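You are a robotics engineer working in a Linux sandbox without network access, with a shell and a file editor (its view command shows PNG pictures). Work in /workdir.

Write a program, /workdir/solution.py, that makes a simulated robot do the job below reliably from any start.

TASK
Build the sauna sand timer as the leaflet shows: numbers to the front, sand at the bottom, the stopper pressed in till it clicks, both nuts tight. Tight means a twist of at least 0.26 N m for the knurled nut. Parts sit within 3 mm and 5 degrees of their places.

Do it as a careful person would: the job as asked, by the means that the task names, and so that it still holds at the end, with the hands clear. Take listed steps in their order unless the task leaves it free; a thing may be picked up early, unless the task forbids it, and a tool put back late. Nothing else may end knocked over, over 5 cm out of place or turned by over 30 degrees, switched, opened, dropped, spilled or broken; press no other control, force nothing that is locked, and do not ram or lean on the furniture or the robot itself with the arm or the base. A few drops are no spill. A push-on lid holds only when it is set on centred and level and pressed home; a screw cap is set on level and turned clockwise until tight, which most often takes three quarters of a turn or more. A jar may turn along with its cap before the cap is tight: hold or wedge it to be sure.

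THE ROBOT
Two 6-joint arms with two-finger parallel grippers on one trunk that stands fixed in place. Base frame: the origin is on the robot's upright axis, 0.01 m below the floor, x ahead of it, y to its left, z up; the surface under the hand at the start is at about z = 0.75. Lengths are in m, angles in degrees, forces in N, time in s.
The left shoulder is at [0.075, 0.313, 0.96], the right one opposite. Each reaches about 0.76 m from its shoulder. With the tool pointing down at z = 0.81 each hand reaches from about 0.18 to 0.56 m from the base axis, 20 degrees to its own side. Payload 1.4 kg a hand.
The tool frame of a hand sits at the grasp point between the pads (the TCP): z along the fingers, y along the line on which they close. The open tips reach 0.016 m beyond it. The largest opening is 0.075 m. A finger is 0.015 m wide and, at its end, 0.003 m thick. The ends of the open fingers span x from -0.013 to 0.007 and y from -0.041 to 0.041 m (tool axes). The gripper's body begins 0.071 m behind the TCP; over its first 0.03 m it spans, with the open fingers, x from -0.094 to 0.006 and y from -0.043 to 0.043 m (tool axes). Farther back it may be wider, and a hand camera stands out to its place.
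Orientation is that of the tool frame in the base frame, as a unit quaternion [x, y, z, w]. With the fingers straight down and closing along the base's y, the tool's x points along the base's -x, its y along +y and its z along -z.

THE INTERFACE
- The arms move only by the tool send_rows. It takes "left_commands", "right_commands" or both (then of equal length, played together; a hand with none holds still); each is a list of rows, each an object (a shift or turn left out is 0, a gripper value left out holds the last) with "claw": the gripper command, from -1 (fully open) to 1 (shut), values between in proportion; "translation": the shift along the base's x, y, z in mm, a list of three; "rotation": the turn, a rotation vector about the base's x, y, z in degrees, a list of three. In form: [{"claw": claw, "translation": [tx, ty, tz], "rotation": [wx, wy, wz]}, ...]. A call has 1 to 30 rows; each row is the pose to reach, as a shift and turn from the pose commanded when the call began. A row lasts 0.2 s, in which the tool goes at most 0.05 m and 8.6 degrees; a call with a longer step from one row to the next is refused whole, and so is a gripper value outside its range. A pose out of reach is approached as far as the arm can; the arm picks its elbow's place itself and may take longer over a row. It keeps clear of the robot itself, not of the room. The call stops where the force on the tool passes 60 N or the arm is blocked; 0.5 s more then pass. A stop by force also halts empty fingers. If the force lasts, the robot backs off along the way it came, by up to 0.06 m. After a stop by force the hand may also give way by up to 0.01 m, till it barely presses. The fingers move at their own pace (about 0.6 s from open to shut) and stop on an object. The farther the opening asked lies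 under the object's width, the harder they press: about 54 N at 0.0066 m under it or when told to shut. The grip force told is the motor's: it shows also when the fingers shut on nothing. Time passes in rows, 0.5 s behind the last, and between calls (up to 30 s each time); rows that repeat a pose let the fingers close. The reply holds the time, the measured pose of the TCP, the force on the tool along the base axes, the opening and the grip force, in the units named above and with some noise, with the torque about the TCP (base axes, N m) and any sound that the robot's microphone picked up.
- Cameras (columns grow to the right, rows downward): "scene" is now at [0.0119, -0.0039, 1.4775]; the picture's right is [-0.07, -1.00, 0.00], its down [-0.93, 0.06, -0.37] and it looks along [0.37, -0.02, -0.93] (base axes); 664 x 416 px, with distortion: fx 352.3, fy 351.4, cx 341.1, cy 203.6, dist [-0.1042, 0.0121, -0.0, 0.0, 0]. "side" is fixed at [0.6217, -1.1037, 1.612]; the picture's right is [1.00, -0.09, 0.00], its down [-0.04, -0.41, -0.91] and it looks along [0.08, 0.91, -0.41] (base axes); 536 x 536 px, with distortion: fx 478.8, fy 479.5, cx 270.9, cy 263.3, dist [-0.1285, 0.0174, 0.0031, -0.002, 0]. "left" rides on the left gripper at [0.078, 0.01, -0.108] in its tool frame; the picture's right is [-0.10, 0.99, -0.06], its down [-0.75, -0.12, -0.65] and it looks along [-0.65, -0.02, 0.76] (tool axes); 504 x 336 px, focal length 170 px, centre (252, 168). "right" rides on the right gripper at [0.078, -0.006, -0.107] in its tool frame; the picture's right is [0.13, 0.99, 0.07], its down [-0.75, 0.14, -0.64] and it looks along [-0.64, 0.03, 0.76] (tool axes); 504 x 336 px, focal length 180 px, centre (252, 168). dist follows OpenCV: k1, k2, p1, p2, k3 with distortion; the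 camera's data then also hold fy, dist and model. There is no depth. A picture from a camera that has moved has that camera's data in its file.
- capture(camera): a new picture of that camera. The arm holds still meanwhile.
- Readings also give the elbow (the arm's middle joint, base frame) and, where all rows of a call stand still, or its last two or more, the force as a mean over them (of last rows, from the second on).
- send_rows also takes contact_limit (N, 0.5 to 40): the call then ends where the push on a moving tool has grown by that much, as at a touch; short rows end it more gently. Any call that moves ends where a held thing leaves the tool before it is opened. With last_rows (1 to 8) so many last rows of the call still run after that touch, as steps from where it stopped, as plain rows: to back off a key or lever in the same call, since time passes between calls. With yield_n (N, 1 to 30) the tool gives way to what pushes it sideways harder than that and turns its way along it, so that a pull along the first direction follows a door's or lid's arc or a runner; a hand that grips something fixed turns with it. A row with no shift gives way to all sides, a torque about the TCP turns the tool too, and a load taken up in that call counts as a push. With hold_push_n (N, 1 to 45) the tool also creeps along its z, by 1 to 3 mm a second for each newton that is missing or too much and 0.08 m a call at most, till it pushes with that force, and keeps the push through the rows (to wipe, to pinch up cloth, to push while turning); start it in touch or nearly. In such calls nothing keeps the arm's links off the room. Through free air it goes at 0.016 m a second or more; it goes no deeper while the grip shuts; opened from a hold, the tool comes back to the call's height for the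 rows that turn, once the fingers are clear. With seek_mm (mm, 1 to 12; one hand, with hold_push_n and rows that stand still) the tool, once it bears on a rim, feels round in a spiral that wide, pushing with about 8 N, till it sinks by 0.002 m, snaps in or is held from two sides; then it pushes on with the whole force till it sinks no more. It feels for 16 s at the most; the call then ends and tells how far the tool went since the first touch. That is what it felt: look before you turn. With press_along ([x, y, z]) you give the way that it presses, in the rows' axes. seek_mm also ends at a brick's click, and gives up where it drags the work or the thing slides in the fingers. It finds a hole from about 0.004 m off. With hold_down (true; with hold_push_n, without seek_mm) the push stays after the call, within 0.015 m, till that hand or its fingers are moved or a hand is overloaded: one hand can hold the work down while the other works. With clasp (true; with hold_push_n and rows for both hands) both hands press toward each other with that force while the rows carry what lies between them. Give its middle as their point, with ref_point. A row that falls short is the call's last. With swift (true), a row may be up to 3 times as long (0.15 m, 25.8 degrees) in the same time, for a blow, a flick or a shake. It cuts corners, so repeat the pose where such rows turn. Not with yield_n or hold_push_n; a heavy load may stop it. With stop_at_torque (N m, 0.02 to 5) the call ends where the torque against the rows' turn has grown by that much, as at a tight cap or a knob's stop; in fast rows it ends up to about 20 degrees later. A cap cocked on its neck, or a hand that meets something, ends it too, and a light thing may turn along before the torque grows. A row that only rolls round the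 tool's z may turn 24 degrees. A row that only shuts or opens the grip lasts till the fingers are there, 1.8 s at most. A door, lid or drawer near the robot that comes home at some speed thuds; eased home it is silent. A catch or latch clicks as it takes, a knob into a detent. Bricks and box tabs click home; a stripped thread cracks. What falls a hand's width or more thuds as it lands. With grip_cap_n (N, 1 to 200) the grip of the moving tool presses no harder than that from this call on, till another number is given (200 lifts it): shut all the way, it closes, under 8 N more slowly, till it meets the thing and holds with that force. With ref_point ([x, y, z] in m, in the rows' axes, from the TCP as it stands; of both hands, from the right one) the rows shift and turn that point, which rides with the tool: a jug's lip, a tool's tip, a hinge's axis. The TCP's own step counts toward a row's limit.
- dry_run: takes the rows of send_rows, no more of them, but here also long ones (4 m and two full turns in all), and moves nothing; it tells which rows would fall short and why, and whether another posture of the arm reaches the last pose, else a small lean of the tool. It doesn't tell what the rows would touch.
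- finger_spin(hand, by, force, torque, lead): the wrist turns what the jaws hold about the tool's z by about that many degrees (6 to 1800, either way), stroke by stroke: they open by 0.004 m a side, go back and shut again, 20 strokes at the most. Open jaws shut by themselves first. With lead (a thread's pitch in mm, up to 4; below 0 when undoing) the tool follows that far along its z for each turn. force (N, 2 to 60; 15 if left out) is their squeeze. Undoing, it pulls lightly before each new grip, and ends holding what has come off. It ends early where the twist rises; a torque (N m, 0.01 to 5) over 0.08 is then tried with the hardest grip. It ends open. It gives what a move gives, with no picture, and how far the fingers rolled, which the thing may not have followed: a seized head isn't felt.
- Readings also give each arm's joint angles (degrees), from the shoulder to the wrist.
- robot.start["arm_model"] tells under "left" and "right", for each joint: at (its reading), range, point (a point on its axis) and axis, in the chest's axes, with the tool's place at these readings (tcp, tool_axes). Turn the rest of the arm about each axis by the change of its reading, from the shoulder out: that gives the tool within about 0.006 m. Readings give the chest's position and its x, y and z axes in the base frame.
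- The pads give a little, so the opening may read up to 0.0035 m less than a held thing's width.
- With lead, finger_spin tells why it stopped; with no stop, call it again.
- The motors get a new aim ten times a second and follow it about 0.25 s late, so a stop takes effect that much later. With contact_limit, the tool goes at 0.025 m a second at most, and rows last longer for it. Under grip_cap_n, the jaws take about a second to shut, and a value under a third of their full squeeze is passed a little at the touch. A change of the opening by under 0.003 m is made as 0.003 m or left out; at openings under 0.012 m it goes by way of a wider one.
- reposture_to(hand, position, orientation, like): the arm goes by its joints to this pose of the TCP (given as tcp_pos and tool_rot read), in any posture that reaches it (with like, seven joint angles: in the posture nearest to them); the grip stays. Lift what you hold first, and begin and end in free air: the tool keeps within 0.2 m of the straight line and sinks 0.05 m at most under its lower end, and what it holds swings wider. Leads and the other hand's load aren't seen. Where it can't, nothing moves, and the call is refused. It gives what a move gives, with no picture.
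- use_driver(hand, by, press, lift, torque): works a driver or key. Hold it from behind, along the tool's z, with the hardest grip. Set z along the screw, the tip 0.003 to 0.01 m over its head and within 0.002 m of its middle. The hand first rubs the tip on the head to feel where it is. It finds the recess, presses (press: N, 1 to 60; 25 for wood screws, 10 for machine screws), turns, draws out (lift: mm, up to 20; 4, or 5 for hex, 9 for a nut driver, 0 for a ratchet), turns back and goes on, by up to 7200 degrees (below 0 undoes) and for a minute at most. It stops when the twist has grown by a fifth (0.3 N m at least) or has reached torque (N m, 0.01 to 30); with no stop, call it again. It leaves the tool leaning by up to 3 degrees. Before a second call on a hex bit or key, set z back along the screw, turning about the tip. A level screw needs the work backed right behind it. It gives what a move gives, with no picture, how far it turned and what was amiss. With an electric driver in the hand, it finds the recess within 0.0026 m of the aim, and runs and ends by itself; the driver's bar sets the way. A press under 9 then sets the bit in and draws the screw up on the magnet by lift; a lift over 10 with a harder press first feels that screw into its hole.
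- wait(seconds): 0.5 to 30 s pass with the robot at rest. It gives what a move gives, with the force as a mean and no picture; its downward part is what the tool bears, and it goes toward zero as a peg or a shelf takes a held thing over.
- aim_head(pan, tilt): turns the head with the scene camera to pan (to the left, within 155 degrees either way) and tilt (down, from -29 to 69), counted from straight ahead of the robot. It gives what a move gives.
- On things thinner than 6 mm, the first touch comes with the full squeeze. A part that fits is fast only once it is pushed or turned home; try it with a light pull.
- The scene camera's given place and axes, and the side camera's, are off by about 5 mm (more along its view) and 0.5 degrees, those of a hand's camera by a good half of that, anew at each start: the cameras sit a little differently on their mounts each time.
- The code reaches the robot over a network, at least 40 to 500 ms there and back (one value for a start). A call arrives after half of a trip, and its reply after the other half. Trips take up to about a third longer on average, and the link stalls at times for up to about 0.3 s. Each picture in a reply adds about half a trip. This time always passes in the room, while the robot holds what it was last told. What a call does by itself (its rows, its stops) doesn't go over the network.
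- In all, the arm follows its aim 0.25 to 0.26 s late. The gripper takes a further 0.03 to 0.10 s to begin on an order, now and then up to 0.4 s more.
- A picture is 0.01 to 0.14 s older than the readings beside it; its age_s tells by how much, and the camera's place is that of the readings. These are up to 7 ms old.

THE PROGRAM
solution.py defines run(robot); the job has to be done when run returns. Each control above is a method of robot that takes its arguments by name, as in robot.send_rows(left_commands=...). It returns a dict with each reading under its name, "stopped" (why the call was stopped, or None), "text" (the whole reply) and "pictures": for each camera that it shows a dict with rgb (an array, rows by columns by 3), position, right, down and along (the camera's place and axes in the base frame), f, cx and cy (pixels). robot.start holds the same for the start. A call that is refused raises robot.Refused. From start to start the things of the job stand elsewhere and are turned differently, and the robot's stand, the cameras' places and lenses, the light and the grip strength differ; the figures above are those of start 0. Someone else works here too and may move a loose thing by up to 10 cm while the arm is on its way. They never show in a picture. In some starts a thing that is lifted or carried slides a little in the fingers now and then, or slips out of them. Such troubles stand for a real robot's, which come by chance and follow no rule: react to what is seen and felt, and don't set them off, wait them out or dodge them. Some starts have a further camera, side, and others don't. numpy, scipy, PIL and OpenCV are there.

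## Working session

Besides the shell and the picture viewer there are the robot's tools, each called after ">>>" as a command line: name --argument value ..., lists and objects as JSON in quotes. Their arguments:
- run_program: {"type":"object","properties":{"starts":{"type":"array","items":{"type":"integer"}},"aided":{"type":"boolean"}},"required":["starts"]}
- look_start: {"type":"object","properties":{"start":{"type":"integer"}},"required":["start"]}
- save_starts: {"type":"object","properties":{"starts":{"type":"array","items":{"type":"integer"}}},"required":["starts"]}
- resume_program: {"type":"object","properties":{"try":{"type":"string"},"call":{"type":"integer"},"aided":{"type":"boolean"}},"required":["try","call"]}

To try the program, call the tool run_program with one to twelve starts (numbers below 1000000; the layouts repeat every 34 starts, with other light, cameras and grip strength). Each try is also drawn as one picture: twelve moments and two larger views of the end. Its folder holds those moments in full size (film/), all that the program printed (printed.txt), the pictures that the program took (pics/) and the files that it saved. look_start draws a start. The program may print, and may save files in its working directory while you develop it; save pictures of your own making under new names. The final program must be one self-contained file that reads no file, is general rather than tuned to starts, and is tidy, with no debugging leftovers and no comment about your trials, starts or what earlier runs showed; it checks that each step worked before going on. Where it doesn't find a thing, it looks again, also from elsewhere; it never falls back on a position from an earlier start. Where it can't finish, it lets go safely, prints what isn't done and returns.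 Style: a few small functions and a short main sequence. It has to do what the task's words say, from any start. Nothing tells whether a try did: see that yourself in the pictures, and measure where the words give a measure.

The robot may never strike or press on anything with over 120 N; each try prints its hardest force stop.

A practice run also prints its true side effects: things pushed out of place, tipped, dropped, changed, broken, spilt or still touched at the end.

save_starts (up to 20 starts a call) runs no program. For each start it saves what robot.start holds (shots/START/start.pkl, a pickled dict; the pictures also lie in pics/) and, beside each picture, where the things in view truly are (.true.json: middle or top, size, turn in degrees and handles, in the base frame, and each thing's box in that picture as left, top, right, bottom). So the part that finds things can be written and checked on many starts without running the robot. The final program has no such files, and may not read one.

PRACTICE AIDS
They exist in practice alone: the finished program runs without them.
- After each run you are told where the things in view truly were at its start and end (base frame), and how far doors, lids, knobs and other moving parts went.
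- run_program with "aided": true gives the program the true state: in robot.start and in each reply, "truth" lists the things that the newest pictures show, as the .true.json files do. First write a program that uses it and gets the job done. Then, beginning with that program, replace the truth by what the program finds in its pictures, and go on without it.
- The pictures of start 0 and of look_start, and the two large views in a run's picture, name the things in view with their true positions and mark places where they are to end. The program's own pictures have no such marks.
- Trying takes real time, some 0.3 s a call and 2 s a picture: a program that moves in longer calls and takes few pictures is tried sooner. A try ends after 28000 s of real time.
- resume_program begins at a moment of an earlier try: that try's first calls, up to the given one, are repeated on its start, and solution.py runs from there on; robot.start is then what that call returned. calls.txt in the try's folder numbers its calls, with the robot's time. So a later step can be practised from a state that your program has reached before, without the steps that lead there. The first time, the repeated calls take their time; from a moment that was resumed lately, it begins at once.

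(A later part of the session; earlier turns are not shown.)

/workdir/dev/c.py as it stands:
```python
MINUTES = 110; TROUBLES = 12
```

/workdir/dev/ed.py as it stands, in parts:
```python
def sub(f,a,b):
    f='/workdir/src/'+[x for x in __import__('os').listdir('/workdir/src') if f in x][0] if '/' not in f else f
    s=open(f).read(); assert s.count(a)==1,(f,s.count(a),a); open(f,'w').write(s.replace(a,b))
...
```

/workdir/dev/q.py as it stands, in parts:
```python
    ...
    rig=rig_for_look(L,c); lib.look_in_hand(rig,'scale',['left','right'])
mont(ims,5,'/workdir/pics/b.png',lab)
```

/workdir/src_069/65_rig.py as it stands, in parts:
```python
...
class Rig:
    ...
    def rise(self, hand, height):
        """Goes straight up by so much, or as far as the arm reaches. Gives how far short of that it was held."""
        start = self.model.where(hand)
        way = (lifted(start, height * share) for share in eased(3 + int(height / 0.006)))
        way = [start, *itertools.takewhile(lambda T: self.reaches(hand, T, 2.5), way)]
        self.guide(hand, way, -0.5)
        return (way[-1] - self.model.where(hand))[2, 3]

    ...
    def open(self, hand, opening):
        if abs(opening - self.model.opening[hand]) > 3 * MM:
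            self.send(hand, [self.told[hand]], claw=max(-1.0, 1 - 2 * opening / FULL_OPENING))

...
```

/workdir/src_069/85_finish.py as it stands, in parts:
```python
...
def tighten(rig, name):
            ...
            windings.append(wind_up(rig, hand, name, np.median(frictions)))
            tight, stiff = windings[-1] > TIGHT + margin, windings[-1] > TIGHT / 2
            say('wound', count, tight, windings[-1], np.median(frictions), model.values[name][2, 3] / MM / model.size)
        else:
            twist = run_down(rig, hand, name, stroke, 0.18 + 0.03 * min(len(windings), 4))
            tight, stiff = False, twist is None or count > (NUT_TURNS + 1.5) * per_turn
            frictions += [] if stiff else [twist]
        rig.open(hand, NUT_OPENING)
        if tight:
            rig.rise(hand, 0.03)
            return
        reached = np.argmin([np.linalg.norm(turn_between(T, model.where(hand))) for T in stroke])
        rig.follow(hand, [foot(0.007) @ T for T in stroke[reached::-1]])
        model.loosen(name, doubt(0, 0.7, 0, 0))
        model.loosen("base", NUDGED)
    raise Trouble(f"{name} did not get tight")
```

>>> run_program --starts '[256,257,258,259,260,261,262,263,264,265,266,267]'

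```text
start 256: the program ran to its end; ended at 1853 s after 892 calls; force stops 0; side effects: none; picture: runs/069_start256/film.png
truly, at the start (base frame, m): minute scale middle [0.558, 0.274, 0.803], turned 89.0 degrees; sand glass middle [0.535, 0.189, 0.81], turned -129.0 degrees; spindle middle [0.402, 0.316, 0.8], turned 43.0 degrees; spindle middle [0.383, 0.198, 0.8], turned 46.0 degrees; timer crossbar middle [0.526, -0.243, 0.767], turned 105.0 degrees; timer washer middle [0.433, -0.213, 0.763], turned 105.0 degrees; timer washer middle [0.431, -0.278, 0.763], turned 83.0 degrees; rubber stopper middle [0.386, -0.069, 0.764], turned 158.0 degrees; knurled nut middle [0.367, -0.188, 0.762], turned 0.0 degrees; knurled nut middle [0.331, -0.283, 0.762], turned -178.0 degrees; timer base middle [0.474, 0.012, 0.822], turned -92.0 degrees; sand timer kit board middle [0.443, 0.013, 0.762], turned -92.0 degrees
truly, at the end (base frame, m): minute scale middle [0.492, 0.011, 0.811], turned -93.0 degrees; sand glass middle [0.472, 0.013, 0.815], turned -147.0 degrees; spindle middle [0.474, 0.065, 0.819], turned -5.0 degrees; spindle middle [0.468, -0.04, 0.819], turned 37.0 degrees; timer crossbar middle [0.472, 0.013, 0.873], turned -93.0 degrees; timer washer middle [0.468, -0.041, 0.882], turned 114.0 degrees; timer washer middle [0.473, 0.066, 0.882], turned 126.0 degrees; rubber stopper middle [0.472, 0.013, 0.883], turned -167.0 degrees; knurled nut middle [0.474, 0.065, 0.892], turned 159.0 degrees; knurled nut middle [0.468, -0.041, 0.892], turned -47.0 degrees
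Washer 2: the washer 2 is not in its place.
The sand timer is built.

start 257: the program ran to its end; ended at 1954 s after 959 calls; force stops 0; side effects: none; picture: runs/069_start257/film.png
truly, at the start (base frame, m): minute scale middle [0.565, 0.389, 0.798], turned 88.0 degrees; sand glass middle [0.545, 0.298, 0.805], turned 86.0 degrees; spindle middle [0.426, 0.394, 0.795], turned -68.0 degrees; spindle middle [0.393, 0.276, 0.795], turned -39.0 degrees; timer crossbar middle [0.557, -0.135, 0.761], turned 93.0 degrees; timer washer middle [0.451, -0.123, 0.756], turned -113.0 degrees; timer washer middle [0.451, -0.192, 0.756], turned -77.0 degrees; rubber stopper middle [0.431, -0.02, 0.758], turned 18.0 degrees; knurled nut middle [0.37, -0.113, 0.755], turned -7.0 degrees; knurled nut middle [0.359, -0.192, 0.755], turned -38.0 degrees; timer base middle [0.487, 0.112, 0.818], turned -91.0 degrees; sand timer kit board middle [0.454, 0.112, 0.755], turned -91.0 degrees
truly, at the end (base frame, m): minute scale middle [0.506, 0.112, 0.806], turned -91.0 degrees; sand glass middle [0.484, 0.112, 0.811], turned 74.0 degrees; spindle middle [0.485, 0.167, 0.815], turned -97.0 degrees; spindle middle [0.483, 0.057, 0.815], turned -70.0 degrees; timer crossbar middle [0.484, 0.112, 0.871], turned 89.0 degrees; timer washer middle [0.483, 0.057, 0.88], turned -100.0 degrees; timer washer middle [0.485, 0.167, 0.88], turned -63.0 degrees; rubber stopper middle [0.484, 0.112, 0.882], turned 33.0 degrees; knurled nut middle [0.483, 0.057, 0.891], turned -146.0 degrees; knurled nut middle [0.484, 0.167, 0.891], turned -105.0 degrees
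The sand timer is built.

start 258: the program ran to its end; ended at 1818 s after 824 calls; force stops 0; side effects: none; picture: runs/069_start258/film.png
truly, at the start (base frame, m): minute scale middle [0.521, 0.353, 0.809], turned 88.0 degrees; sand glass middle [0.517, 0.245, 0.813], turned 139.0 degrees; spindle middle [0.37, 0.34, 0.804], turned -134.0 degrees; spindle middle [0.367, 0.225, 0.804], turned -123.0 degrees; timer crossbar middle [0.507, -0.206, 0.769], turned -60.0 degrees; timer washer middle [0.418, -0.177, 0.764], turned 97.0 degrees; timer washer middle [0.415, -0.246, 0.764], turned 103.0 degrees; rubber stopper middle [0.407, -0.052, 0.766], turned 106.0 degrees; knurled nut middle [0.362, -0.17, 0.763], turned -152.0 degrees; knurled nut middle [0.337, -0.22, 0.763], turned 33.0 degrees; timer base middle [0.456, 0.059, 0.826], turned -92.0 degrees; sand timer kit board middle [0.423, 0.06, 0.763], turned -92.0 degrees; timer leaflet middle [0.745, 0.125, 0.875], turned -94.0 degrees
truly, at the end (base frame, m): minute scale middle [0.475, 0.059, 0.814], turned -92.0 degrees; sand glass middle [0.454, 0.059, 0.819], turned 125.0 degrees; spindle middle [0.455, 0.114, 0.823], turned -167.0 degrees; spindle middle [0.451, 0.004, 0.823], turned -140.0 degrees; timer crossbar middle [0.454, 0.059, 0.879], turned 88.0 degrees; timer washer middle [0.451, 0.004, 0.888], turned 112.0 degrees; timer washer middle [0.455, 0.114, 0.888], turned 125.0 degrees; rubber stopper middle [0.454, 0.059, 0.89], turned 104.0 degrees; knurled nut middle [0.451, 0.004, 0.9], turned 157.0 degrees; knurled nut middle [0.455, 0.115, 0.9], turned 35.0 degrees
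The sand timer is built.

start 259: the program ran to its end; ended at 2014 s after 965 calls; force stops 0; side effects: none; picture: runs/069_start259/film.png
truly, at the start (base frame, m): minute scale middle [0.612, 0.297, 0.801], turned 78.0 degrees; sand glass middle [0.589, 0.19, 0.806], turned -37.0 degrees; spindle middle [0.473, 0.338, 0.796], turned -160.0 degrees; spindle middle [0.437, 0.216, 0.796], turned -76.0 degrees; timer crossbar middle [0.494, -0.262, 0.761], turned 89.0 degrees; timer washer middle [0.413, -0.21, 0.756], turned 78.0 degrees; timer washer middle [0.4, -0.28, 0.756], turned -119.0 degrees; rubber stopper middle [0.361, -0.111, 0.757], turned 132.0 degrees; knurled nut middle [0.375, -0.155, 0.755], turned -170.0 degrees; knurled nut middle [0.339, -0.211, 0.755], turned 104.0 degrees
truly, at the end (base frame, m): minute scale middle [0.515, 0.012, 0.807], turned -102.0 degrees; sand glass middle [0.493, 0.016, 0.812], turned -38.0 degrees; spindle middle [0.505, 0.072, 0.816], turned 175.0 degrees; spindle middle [0.481, -0.038, 0.816], turned -109.0 degrees; timer crossbar middle [0.493, 0.016, 0.872], turned 78.0 degrees; timer washer middle [0.481, -0.038, 0.881], turned 100.0 degrees; timer washer middle [0.505, 0.071, 0.881], turned -93.0 degrees; rubber stopper middle [0.493, 0.016, 0.883], turned 149.0 degrees; knurled nut middle [0.481, -0.038, 0.893], turned -5.0 degrees; knurled nut middle [0.504, 0.072, 0.893], turned -28.0 degrees
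Scale: the scale can't be seen in its slot.
The sand timer is built.

start 260: the program ran to its end; ended at 1753 s after 866 calls; force stops 0; side effects: none; picture: runs/069_start260/film.png
truly, at the start (base frame, m): minute scale middle [0.669, 0.215, 0.807], turned 83.0 degrees; sand glass middle [0.656, 0.106, 0.812], turned 65.0 degrees; spindle middle [0.521, 0.244, 0.802], turned 66.0 degrees; spindle middle [0.51, 0.146, 0.802], turned -67.0 degrees; timer crossbar middle [0.595, -0.316, 0.767], turned 59.0 degrees; timer washer middle [0.517, -0.308, 0.762], turned 68.0 degrees; timer washer middle [0.508, -0.38, 0.762], turned -96.0 degrees; rubber stopper middle [0.479, -0.175, 0.764], turned -176.0 degrees; knurled nut middle [0.455, -0.287, 0.761], turned -112.0 degrees; knurled nut middle [0.436, -0.361, 0.761], turned -130.0 degrees
truly, at the end (base frame, m): minute scale middle [0.597, -0.077, 0.813], turned -97.0 degrees; sand glass middle [0.575, -0.074, 0.818], turned 77.0 degrees; spindle middle [0.582, -0.019, 0.822], turned 34.0 degrees; spindle middle [0.567, -0.13, 0.822], turned -88.0 degrees; timer crossbar middle [0.575, -0.075, 0.879], turned 83.0 degrees; timer washer middle [0.568, -0.13, 0.888], turned 95.0 degrees; timer washer middle [0.582, -0.019, 0.888], turned -68.0 degrees; rubber stopper middle [0.575, -0.075, 0.89], turned -175.0 degrees; knurled nut middle [0.581, -0.019, 0.899], turned -65.0 degrees; knurled nut middle [0.567, -0.13, 0.899], turned -80.0 degrees
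The sand timer is built.

start 261: the program ran to its end; ended at 1806 s after 813 calls; force stops 0; side effects: none; picture: runs/069_start261/film.png
truly, at the start (base frame, m): minute scale middle [0.617, 0.128, 0.797], turned 68.0 degrees; sand glass middle [0.619, 0.027, 0.804], turned -35.0 degrees; spindle middle [0.509, 0.133, 0.795], turned 153.0 degrees; spindle middle [0.482, 0.068, 0.795], turned 68.0 degrees; timer crossbar middle [0.556, -0.37, 0.761], turned -146.0 degrees; timer washer middle [0.448, -0.354, 0.757], turned 97.0 degrees; timer washer middle [0.433, -0.419, 0.757], turned -86.0 degrees; rubber stopper middle [0.437, -0.234, 0.758], turned -64.0 degrees; knurled nut middle [0.348, -0.331, 0.756], turned 54.0 degrees; knurled nut middle [0.339, -0.403, 0.756], turned 62.0 degrees
truly, at the end (base frame, m): minute scale middle [0.546, -0.141, 0.805], turned -103.0 degrees; sand glass middle [0.526, -0.136, 0.81], turned -73.0 degrees; spindle middle [0.536, -0.085, 0.813], turned 133.0 degrees; spindle middle [0.513, -0.189, 0.813], turned 10.0 degrees; timer crossbar middle [0.525, -0.136, 0.868], turned -103.0 degrees; timer washer middle [0.513, -0.188, 0.876], turned 125.0 degrees; timer washer middle [0.537, -0.085, 0.876], turned -48.0 degrees; rubber stopper middle [0.525, -0.136, 0.878], turned -55.0 degrees; knurled nut middle [0.537, -0.085, 0.887], turned 24.0 degrees; knurled nut middle [0.513, -0.188, 0.887], turned 53.0 degrees
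Scale: the scale is no longer there.
The sand timer is built.

start 262: the program ran to its end; ended at 1567 s after 777 calls; force stops 0; side effects: none; picture: runs/069_start262/film.png
truly, at the start (base frame, m): minute scale middle [0.519, 0.315, 0.799], turned 90.0 degrees; sand glass middle [0.518, 0.207, 0.804], turned -24.0 degrees; spindle middle [0.389, 0.277, 0.794], turned -160.0 degrees; spindle middle [0.36, 0.218, 0.794], turned -31.0 degrees; timer crossbar middle [0.528, -0.238, 0.758], turned 35.0 degrees; timer washer middle [0.432, -0.217, 0.755], turned 100.0 degrees; timer washer middle [0.432, -0.286, 0.755], turned -97.0 degrees; rubber stopper middle [0.372, -0.134, 0.756], turned -164.0 degrees; knurled nut middle [0.348, -0.203, 0.753], turned 97.0 degrees; knurled nut middle [0.357, -0.262, 0.753], turned -97.0 degrees; sand timer kit board middle [0.431, 0.019, 0.753], turned -90.0 degrees; timer base middle [0.463, 0.02, 0.817], turned -90.0 degrees
truly, at the end (base frame, m): minute scale middle [0.483, 0.02, 0.805], turned -90.0 degrees; sand glass middle [0.461, 0.019, 0.81], turned -43.0 degrees; spindle middle [0.46, 0.075, 0.813], turned 170.0 degrees; spindle middle [0.461, -0.035, 0.813], turned -57.0 degrees; timer crossbar middle [0.461, 0.02, 0.869], turned 90.0 degrees; timer washer middle [0.461, -0.035, 0.879], turned 116.0 degrees; timer washer middle [0.46, 0.075, 0.879], turned -48.0 degrees; rubber stopper middle [0.461, 0.02, 0.88], turned -142.0 degrees; knurled nut middle [0.46, 0.075, 0.89], turned -61.0 degrees; knurled nut middle [0.46, -0.035, 0.89], turned 73.0 degrees
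Nut 1: stopped in row 8 (right hand): the held thing left the tool; the commanded pose is now the measured one.
The sand timer is built.

start 263: the program ran to its end; ended at 1935 s after 962 calls; force stops 0; side effects: none; picture: runs/069_start263/film.png
truly, at the start (base frame, m): minute scale middle [0.654, 0.288, 0.8], turned 78.0 degrees; sand glass middle [0.632, 0.186, 0.805], turned -83.0 degrees; spindle middle [0.544, 0.294, 0.795], turned 100.0 degrees; spindle middle [0.483, 0.207, 0.795], turned -164.0 degrees; timer crossbar middle [0.542, -0.19, 0.763], turned 110.0 degrees; timer washer middle [0.463, -0.193, 0.758], turned -68.0 degrees; timer washer middle [0.451, -0.255, 0.758], turned -101.0 degrees; rubber stopper middle [0.447, -0.081, 0.759], turned -90.0 degrees; knurled nut middle [0.397, -0.152, 0.757], turned -147.0 degrees; knurled nut middle [0.381, -0.27, 0.757], turned -138.0 degrees
truly, at the end (base frame, m): minute scale middle [0.561, 0.019, 0.806], turned -103.0 degrees; sand glass middle [0.54, 0.023, 0.81], turned -88.0 degrees; spindle middle [0.551, 0.075, 0.814], turned 71.0 degrees; spindle middle [0.528, -0.028, 0.814], turned 161.0 degrees; timer crossbar middle [0.539, 0.023, 0.868], turned 77.0 degrees; timer washer middle [0.551, 0.075, 0.876], turned 46.0 degrees; rubber stopper middle [0.539, 0.023, 0.878], turned -75.0 degrees; knurled nut middle [0.528, -0.028, 0.887], turned 174.0 degrees; knurled nut middle [0.551, 0.075, 0.887], turned -151.0 degrees
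Washer 2: the fingers missed the washer 2.
Washer 2: the washer 2 has turned in the fingers.
Washer 2: the washer 2 is no longer there.
The sand timer is built.

start 264: the program ran to its end; ended at 1779 s after 768 calls; force stops 0; side effects: none; picture: runs/069_start264/film.png
truly, at the start (base frame, m): minute scale middle [0.508, 0.339, 0.8], turned 90.0 degrees; sand glass middle [0.509, 0.237, 0.805], turned -90.0 degrees; spindle middle [0.381, 0.311, 0.795], turned 44.0 degrees; spindle middle [0.363, 0.227, 0.795], turned 43.0 degrees; timer crossbar middle [0.533, -0.174, 0.763], turned -109.0 degrees; timer washer middle [0.431, -0.164, 0.758], turned -105.0 degrees; timer washer middle [0.431, -0.23, 0.758], turned -103.0 degrees; rubber stopper middle [0.368, -0.111, 0.759], turned 149.0 degrees; knurled nut middle [0.354, -0.16, 0.757], turned 168.0 degrees; knurled nut middle [0.37, -0.23, 0.757], turned 158.0 degrees; timer base middle [0.458, 0.059, 0.817], turned -89.0 degrees; sand timer kit board middle [0.428, 0.059, 0.757], turned -89.0 degrees; timer leaflet middle [0.736, 0.117, 0.87], turned -91.0 degrees
truly, at the end (base frame, m): minute scale middle [0.477, 0.06, 0.805], turned -90.0 degrees; sand glass middle [0.455, 0.06, 0.81], turned -86.0 degrees; spindle middle [0.456, 0.111, 0.814], turned 6.0 degrees; spindle middle [0.456, 0.008, 0.814], turned 22.0 degrees; timer crossbar middle [0.456, 0.06, 0.867], turned -90.0 degrees; timer washer middle [0.456, 0.008, 0.875], turned -93.0 degrees; timer washer middle [0.455, 0.111, 0.875], turned -67.0 degrees; rubber stopper middle [0.456, 0.06, 0.877], turned 178.0 degrees; knurled nut middle [0.456, 0.008, 0.886], turned 76.0 degrees; knurled nut middle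 [0.455, 0.112, 0.886], turned 77.0 degrees
The sand timer is built.

start 265: the program ran to its end; ended at 1843 s after 914 calls; force stops 0; side effects: none; picture: runs/069_start265/film.png
truly, at the start (base frame, m): minute scale middle [0.565, 0.378, 0.798], turned 94.0 degrees; sand glass middle [0.572, 0.274, 0.802], turned 59.0 degrees; spindle middle [0.415, 0.348, 0.793], turned 122.0 degrees; spindle middle [0.418, 0.255, 0.793], turned -95.0 degrees; timer crossbar middle [0.607, -0.148, 0.759], turned -119.0 degrees; timer washer middle [0.519, -0.142, 0.755], turned -98.0 degrees; timer washer middle [0.523, -0.209, 0.755], turned 103.0 degrees; rubber stopper middle [0.478, -0.068, 0.756], turned -169.0 degrees; knurled nut middle [0.427, -0.152, 0.754], turned -37.0 degrees; knurled nut middle [0.454, -0.23, 0.754], turned 161.0 degrees
truly, at the end (base frame, m): minute scale middle [0.551, 0.09, 0.803], turned -86.0 degrees; sand glass middle [0.529, 0.088, 0.808], turned 70.0 degrees; spindle middle [0.526, 0.142, 0.812], turned 107.0 degrees; spindle middle [0.533, 0.035, 0.812], turned -116.0 degrees; timer crossbar middle [0.529, 0.088, 0.866], turned -87.0 degrees; timer washer middle [0.532, 0.035, 0.875], turned -77.0 degrees; timer washer middle [0.525, 0.142, 0.875], turned 162.0 degrees; rubber stopper middle [0.529, 0.088, 0.877], turned -151.0 degrees; knurled nut middle [0.533, 0.036, 0.886], turned 63.0 degrees; knurled nut middle [0.526, 0.142, 0.886], turned -94.0 degrees
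Nut 2: stopped in row 9 (right hand): the held thing left the tool; the commanded pose is now the measured one.
The sand timer is built.

start 266: the program ran to its end; ended at 1687 s after 840 calls; force stops 0; side effects: none; picture: runs/069_start266/film.png
truly, at the start (base frame, m): minute scale middle [0.522, 0.269, 0.808], turned -91.0 degrees; sand glass middle [0.517, 0.164, 0.813], turned -154.0 degrees; spindle middle [0.4, 0.273, 0.804], turned -122.0 degrees; spindle middle [0.384, 0.189, 0.804], turned -145.0 degrees; timer crossbar middle [0.499, -0.237, 0.77], turned 105.0 degrees; timer washer middle [0.414, -0.243, 0.766], turned -67.0 degrees; timer washer middle [0.41, -0.308, 0.766], turned 87.0 degrees; rubber stopper middle [0.353, -0.109, 0.767], turned 134.0 degrees; knurled nut middle [0.34, -0.256, 0.764], turned -21.0 degrees; knurled nut middle [0.306, -0.313, 0.764], turned -179.0 degrees
truly, at the end (base frame, m): minute scale middle [0.474, -0.016, 0.814], turned -93.0 degrees; sand glass middle [0.452, -0.014, 0.819], turned -139.0 degrees; spindle middle [0.455, 0.039, 0.823], turned -147.0 degrees; spindle middle [0.449, -0.068, 0.823], turned -171.0 degrees; timer crossbar middle [0.452, -0.014, 0.877], turned 87.0 degrees; timer washer middle [0.45, -0.068, 0.886], turned -62.0 degrees; timer washer middle [0.455, 0.039, 0.886], turned 117.0 degrees; rubber stopper middle [0.452, -0.014, 0.887], turned 145.0 degrees; knurled nut middle [0.455, 0.039, 0.897], turned 58.0 degrees; knurled nut middle [0.449, -0.068, 0.897], turned -68.0 degrees
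Crossbar: stopped in row 6 (right hand): the held thing left the tool; the commanded pose is now the measured one.
Scale: the scale can't be seen in its slot.
The sand timer is built.

start 267: the program ran to its end; ended at 1571 s after 758 calls; force stops 0; side effects: none; picture: runs/069_start267/film.png
truly, at the start (base frame, m): minute scale middle [0.558, 0.297, 0.799], turned -92.0 degrees; sand glass middle [0.553, 0.194, 0.804], turned 150.0 degrees; spindle middle [0.422, 0.315, 0.794], turned 42.0 degrees; spindle middle [0.404, 0.207, 0.794], turned 136.0 degrees; timer crossbar middle [0.545, -0.206, 0.762], turned -60.0 degrees; timer washer middle [0.447, -0.202, 0.757], turned -79.0 degrees; timer washer middle [0.445, -0.266, 0.757], turned 115.0 degrees; rubber stopper middle [0.418, -0.076, 0.759], turned 150.0 degrees; knurled nut middle [0.362, -0.173, 0.756], turned -134.0 degrees; knurled nut middle [0.326, -0.28, 0.756], turned 142.0 degrees; timer base middle [0.49, 0.02, 0.816], turned -93.0 degrees; sand timer kit board middle [0.46, 0.022, 0.756], turned -93.0 degrees
truly, at the end (base frame, m): minute scale middle [0.51, 0.019, 0.805], turned -93.0 degrees; sand glass middle [0.487, 0.021, 0.809], turned 169.0 degrees; spindle middle [0.491, 0.072, 0.813], turned 5.0 degrees; spindle middle [0.485, -0.032, 0.813], turned 120.0 degrees; timer crossbar middle [0.488, 0.02, 0.866], turned 86.0 degrees; timer washer middle [0.485, -0.032, 0.875], turned -60.0 degrees; timer washer middle [0.491, 0.073, 0.875], turned 138.0 degrees; rubber stopper middle [0.488, 0.02, 0.876], turned 163.0 degrees; knurled nut middle [0.491, 0.073, 0.885], turned -134.0 degrees; knurled nut middle [0.485, -0.031, 0.885], turned 125.0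 degrees
The sand timer is built.
```

```bash
cd /workdir/runs/069_start256; ls; ls film; ls pics | tail -8; ls pics | wc -l; tail -5 calls.txt; python -c "
from PIL import Image;import glob
for f in sorted(glob.glob('film/*.png'))[-3:]: print(f,Image.open(f).size)"
```

```text
calls.txt
film
film.png
pics
printed.txt
solution.py
00_0s.png
01_46s.png
02_136s.png
03_212s.png
04_339s.png
05_519s.png
06_764s.png
07_914s.png
08_1056s.png
09_1302s.png
10_1749s.png
11_1853s.png
934_right.json
934_right.png
937_right.json
937_right.png
941_left.json
941_left.png
947_scene.json
947_scene.png
356
888 1844.4 s send_rows
889 1849.2 s send_rows
890 1851.4 s send_rows
891 1852.5 s wait
892 1852.6 s capture
film/09_1302s.png (640, 400)
film/10_1749s.png (640, 400)
film/11_1853s.png (640, 400)
```

View /workdir/runs/069_start263/film.png

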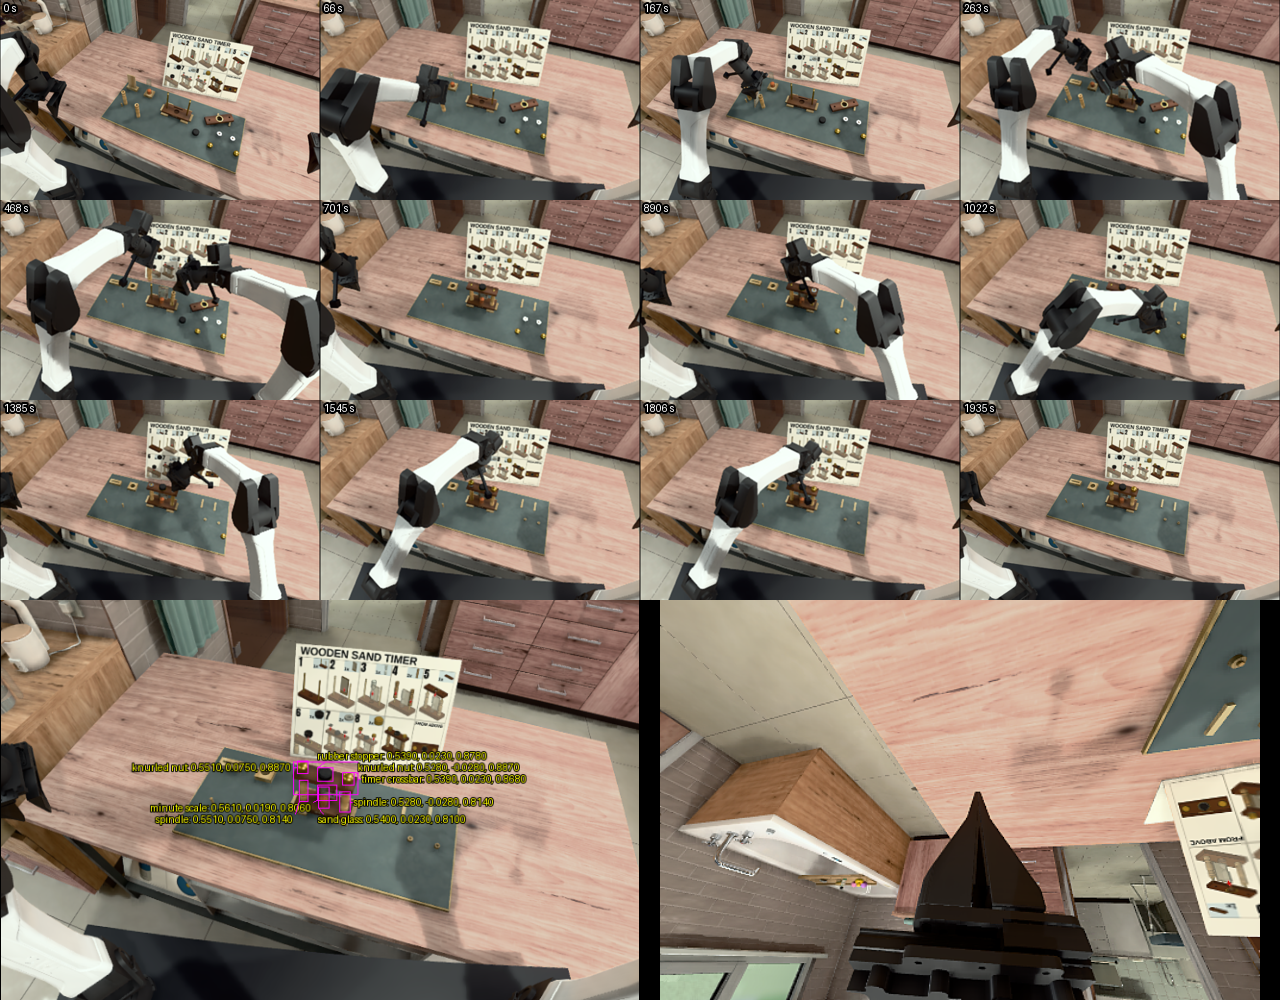

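```bash
cd /workdir/dev; cat > endm.py <<'E'
# endm.py RUNPREFIX kind : montage of end pictures
import sys,glob,re,cv2,numpy as np,json
pre,kind=sys.argv[1],sys.argv[2]
ims=[]
for d in sorted(glob.glob(f'/workdir/runs/{pre}_start*')):
    fs=sorted(glob.glob(d+'/pics/*.png'),key=lambda f:int(re.findall(r'/(\d+)_\w+\.png',f)[0]))
    if kind=='hand':
        f=[f for f in fs if 'scene' not in f and 'side' not in f][-int(sys.argv[3])]
        im=cv2.imread(f); 
        im=cv2.resize(im,(480,320))
    else:
        f=[f for f in fs if 'scene' in f][-1]; im=cv2.imread(f)
        h,w=im.shape[:2]; im=cv2.resize(im[30:250,w//2-100:w//2+200],(480,352),interpolation=cv2.INTER_CUBIC)
    cv2.putText(im,d.split('start')[1],(5,20),0,0.7,(0,255,255),2); ims.append(im)
while len(ims)%4: ims.append(ims[0]*0)
cv2.imwrite('/workdir/pics/b.png',np.vstack([np.hstack(ims[i:i+4]) for i in range(0,len(ims),4)]))
E
python endm.py 069 scene; cp ../pics/b.png ../pics/a.png; python endm.py 069 hand 1
```

```text
(no output)
```

View /workdir/pics/a.png

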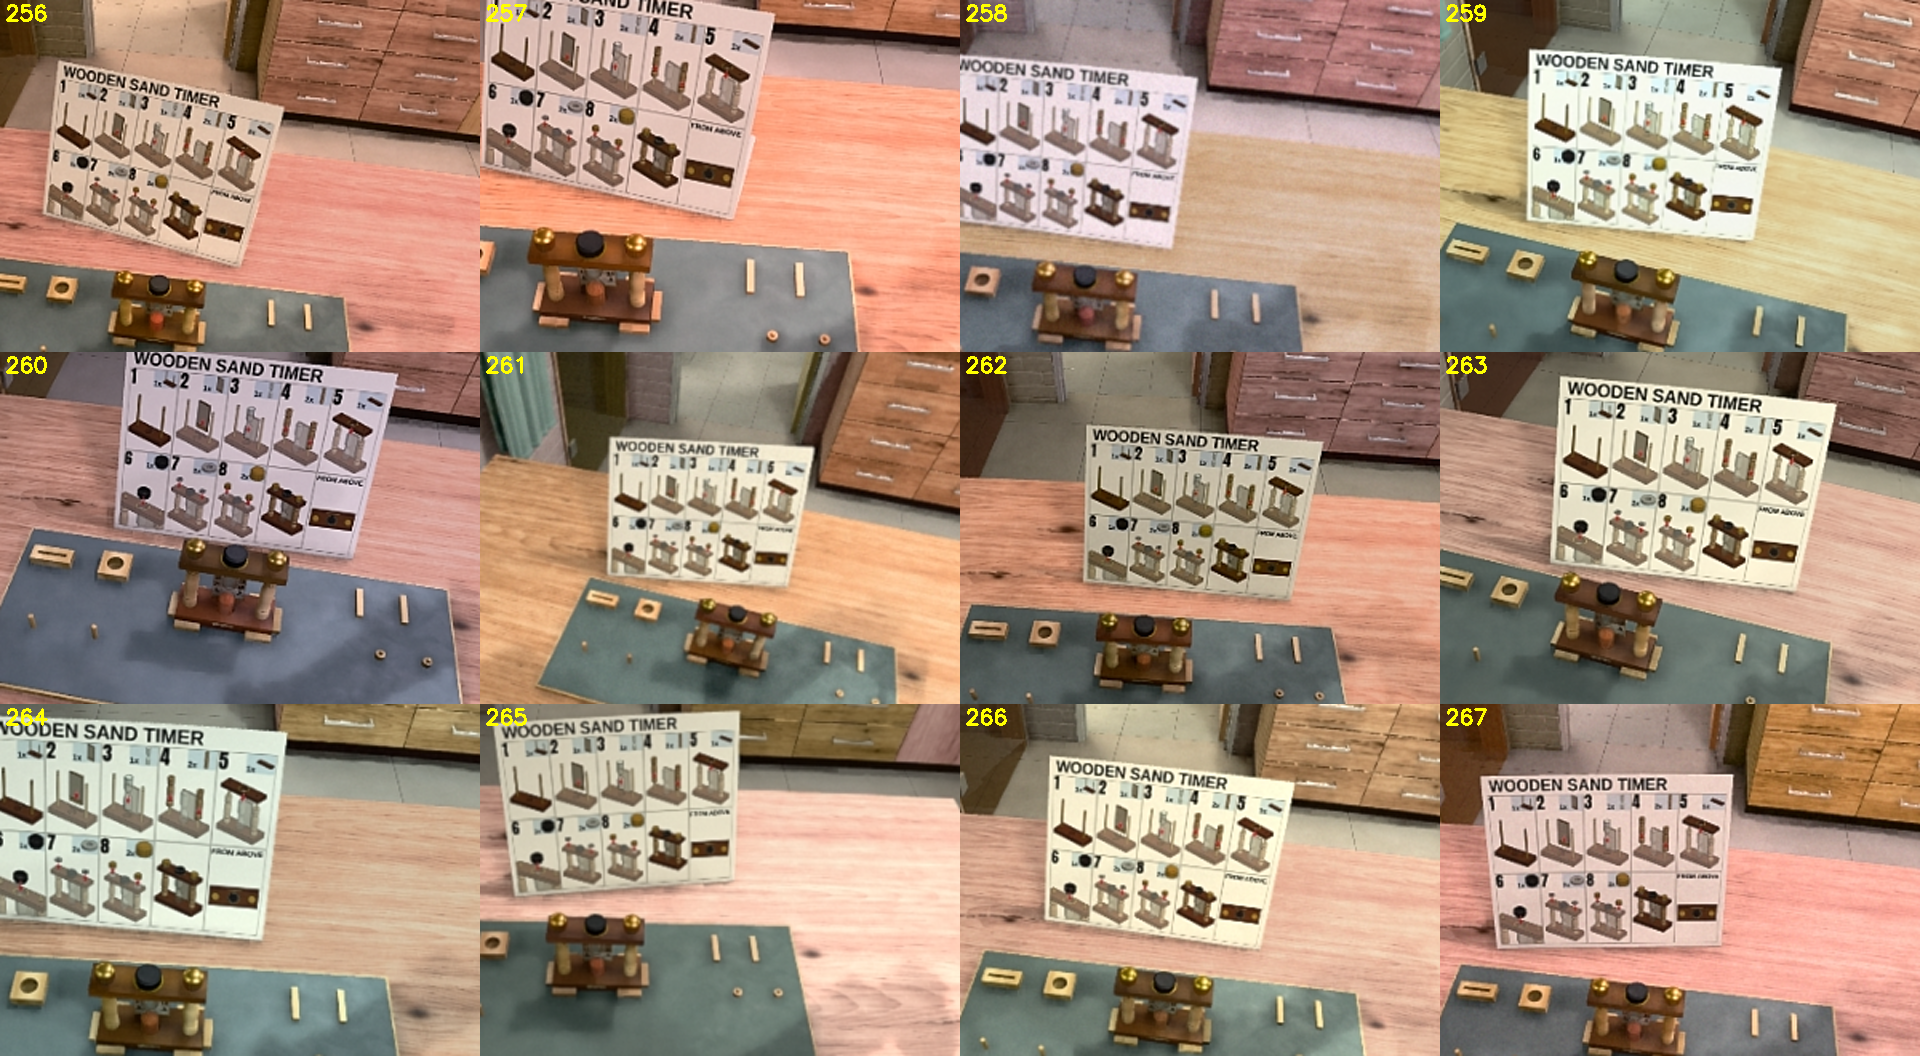

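View /workdir/pics/b.png

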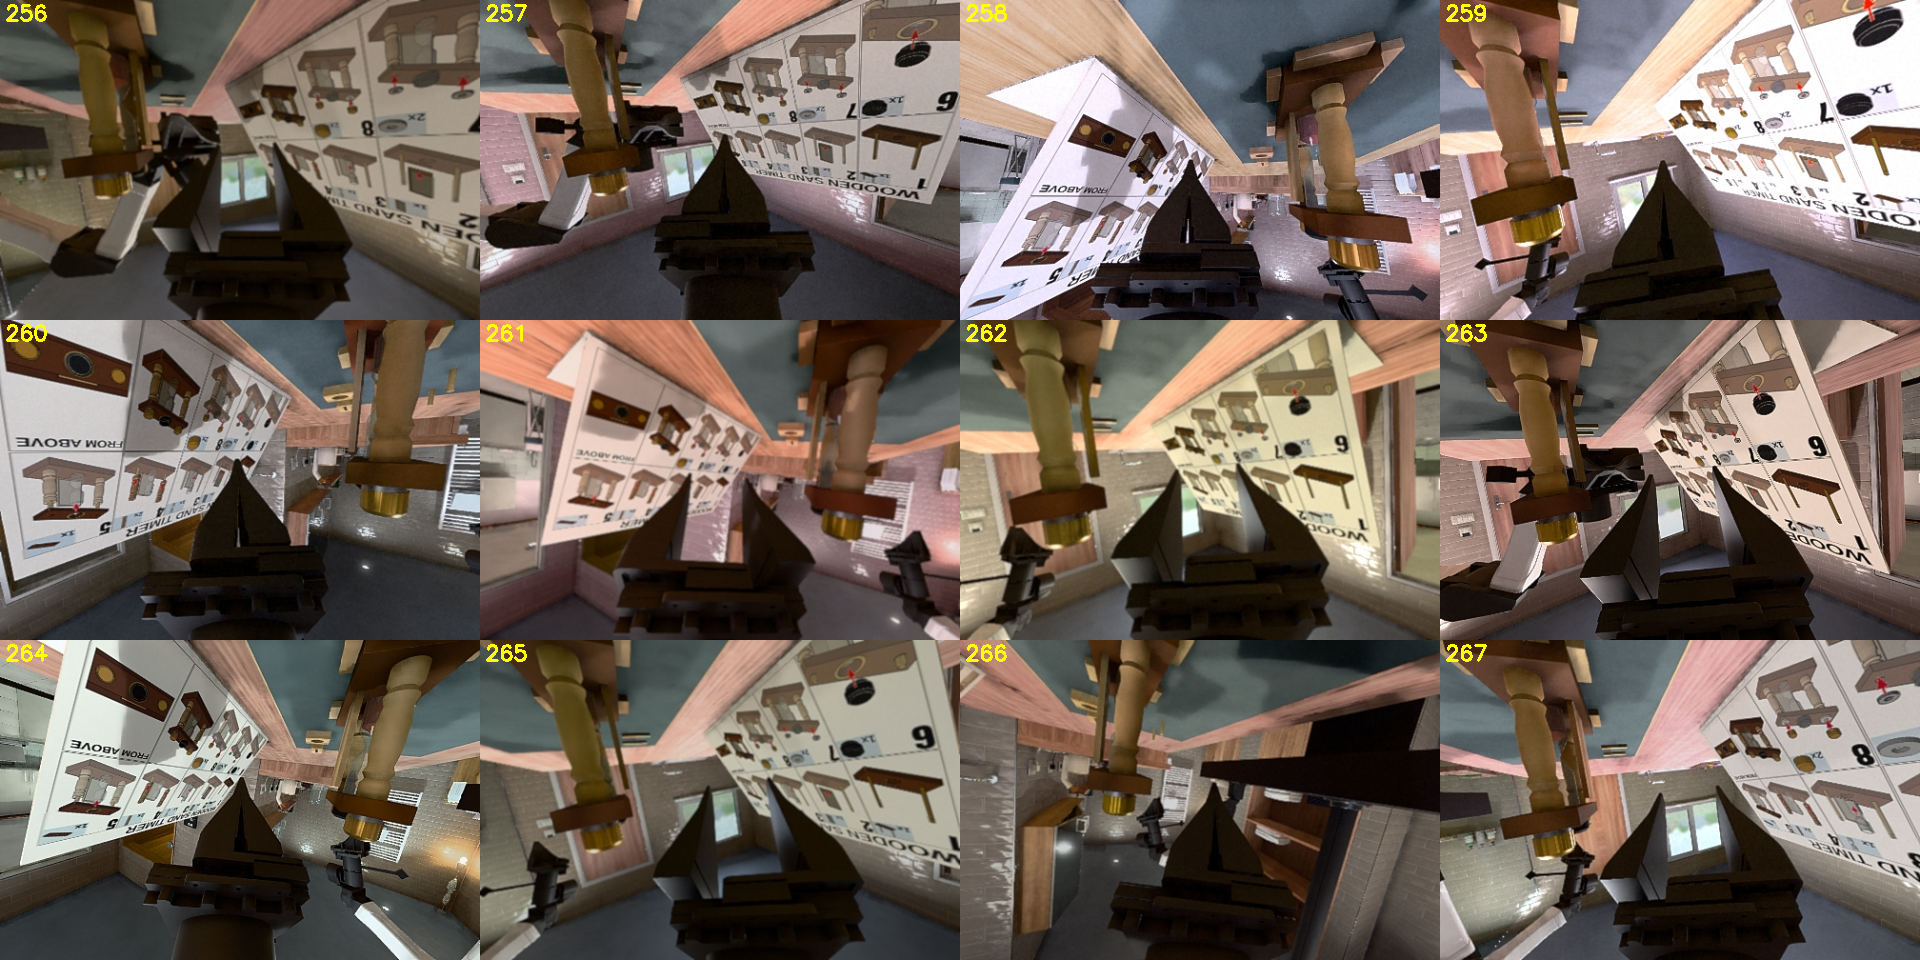

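```bash
cd /workdir/dev; cat > strip.py <<'E'
# strip.py RUN t0 t1 [cams] : montage of the program's own pictures between two robot times
import sys,glob,re,cv2,numpy as np
d='/workdir/runs/'+sys.argv[1]; t0,t1=map(float,sys.argv[2:4]); cams=sys.argv[4].split(',') if len(sys.argv)>4 else ['left','right','scene']
T={int(l.split()[0]):float(l.split()[1]) for l in open(d+'/calls.txt') if l[0].isdigit()}
fs=sorted((int(m[0]),m[1],f) for f in glob.glob(d+'/pics/*.png') for m in re.findall(r'/(\d+)_(\w+)\.png',f))
caps=[c for c,l in enumerate(open(d+'/calls.txt')) if 'capture' in l]
L=[l.split() for l in open(d+'/calls.txt') if 'capture' in l]
print(len(fs),len(L),fs[:6])
E
python strip.py 069_start263 0 0; head -12 ../runs/069_start263/calls.txt; cat ../runs/069_start263/pics/$(ls ../runs/069_start263/pics | grep json | sed -n 10p)
```

```text
189 185 [(0, 'left', '/workdir/runs/069_start263/pics/000_left.png'), (0, 'right', '/workdir/runs/069_start263/pics/000_right.png'), (0, 'scene', '/workdir/runs/069_start263/pics/000_scene.png'), (0, 'side', '/workdir/runs/069_start263/pics/000_side.png'), (5, 'scene', '/workdir/runs/069_start263/pics/005_scene.png'), (8, 'right', '/workdir/runs/069_start263/pics/008_right.png')]
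1 2.2 s send_rows
2 5.2 s send_rows
3 6.3 s aim_head
4 6.4 s capture
5 12.8 s send_rows
6 12.8 s capture
7 15.8 s send_rows
8 15.8 s capture
9 19.1 s send_rows
10 19.1 s capture
11 22.9 s send_rows
12 23.0 s capture
{"position": [0.4708, 0.2832, 0.9673], "right": [0.954, 0.2484, 0.1678], "down": [-0.0923, -0.289, 0.9529], "along": [0.2852, -0.9246, -0.2527], "f": 193.4, "cx": 252.0, "cy": 168.0, "age_s": 0.043}
```

```bash
cd /workdir/dev; grep -n "is tight" ../src/85_finish.py; cat > /tmp/e2.py <<'E'
from ed import *
sub('finish','''        if tight:
            rig.rise(hand, 0.03)
''','''        if tight:
            print(f"{name.capitalize()} is tight, with a twist of {windings[-1]:.2f} N m.")
            rig.rise(hand, 0.03)
''')
E
grep -q "is tight, with" ../src/85_finish.py || PYTHONPATH=. python /tmp/e2.py; grep -n "is tight, with" ../src/85_finish.py; python build.py c.py
```

```text
120:            print(f"{name.capitalize()} is tight, with a twist of {windings[-1]:.2f} N m.")
```

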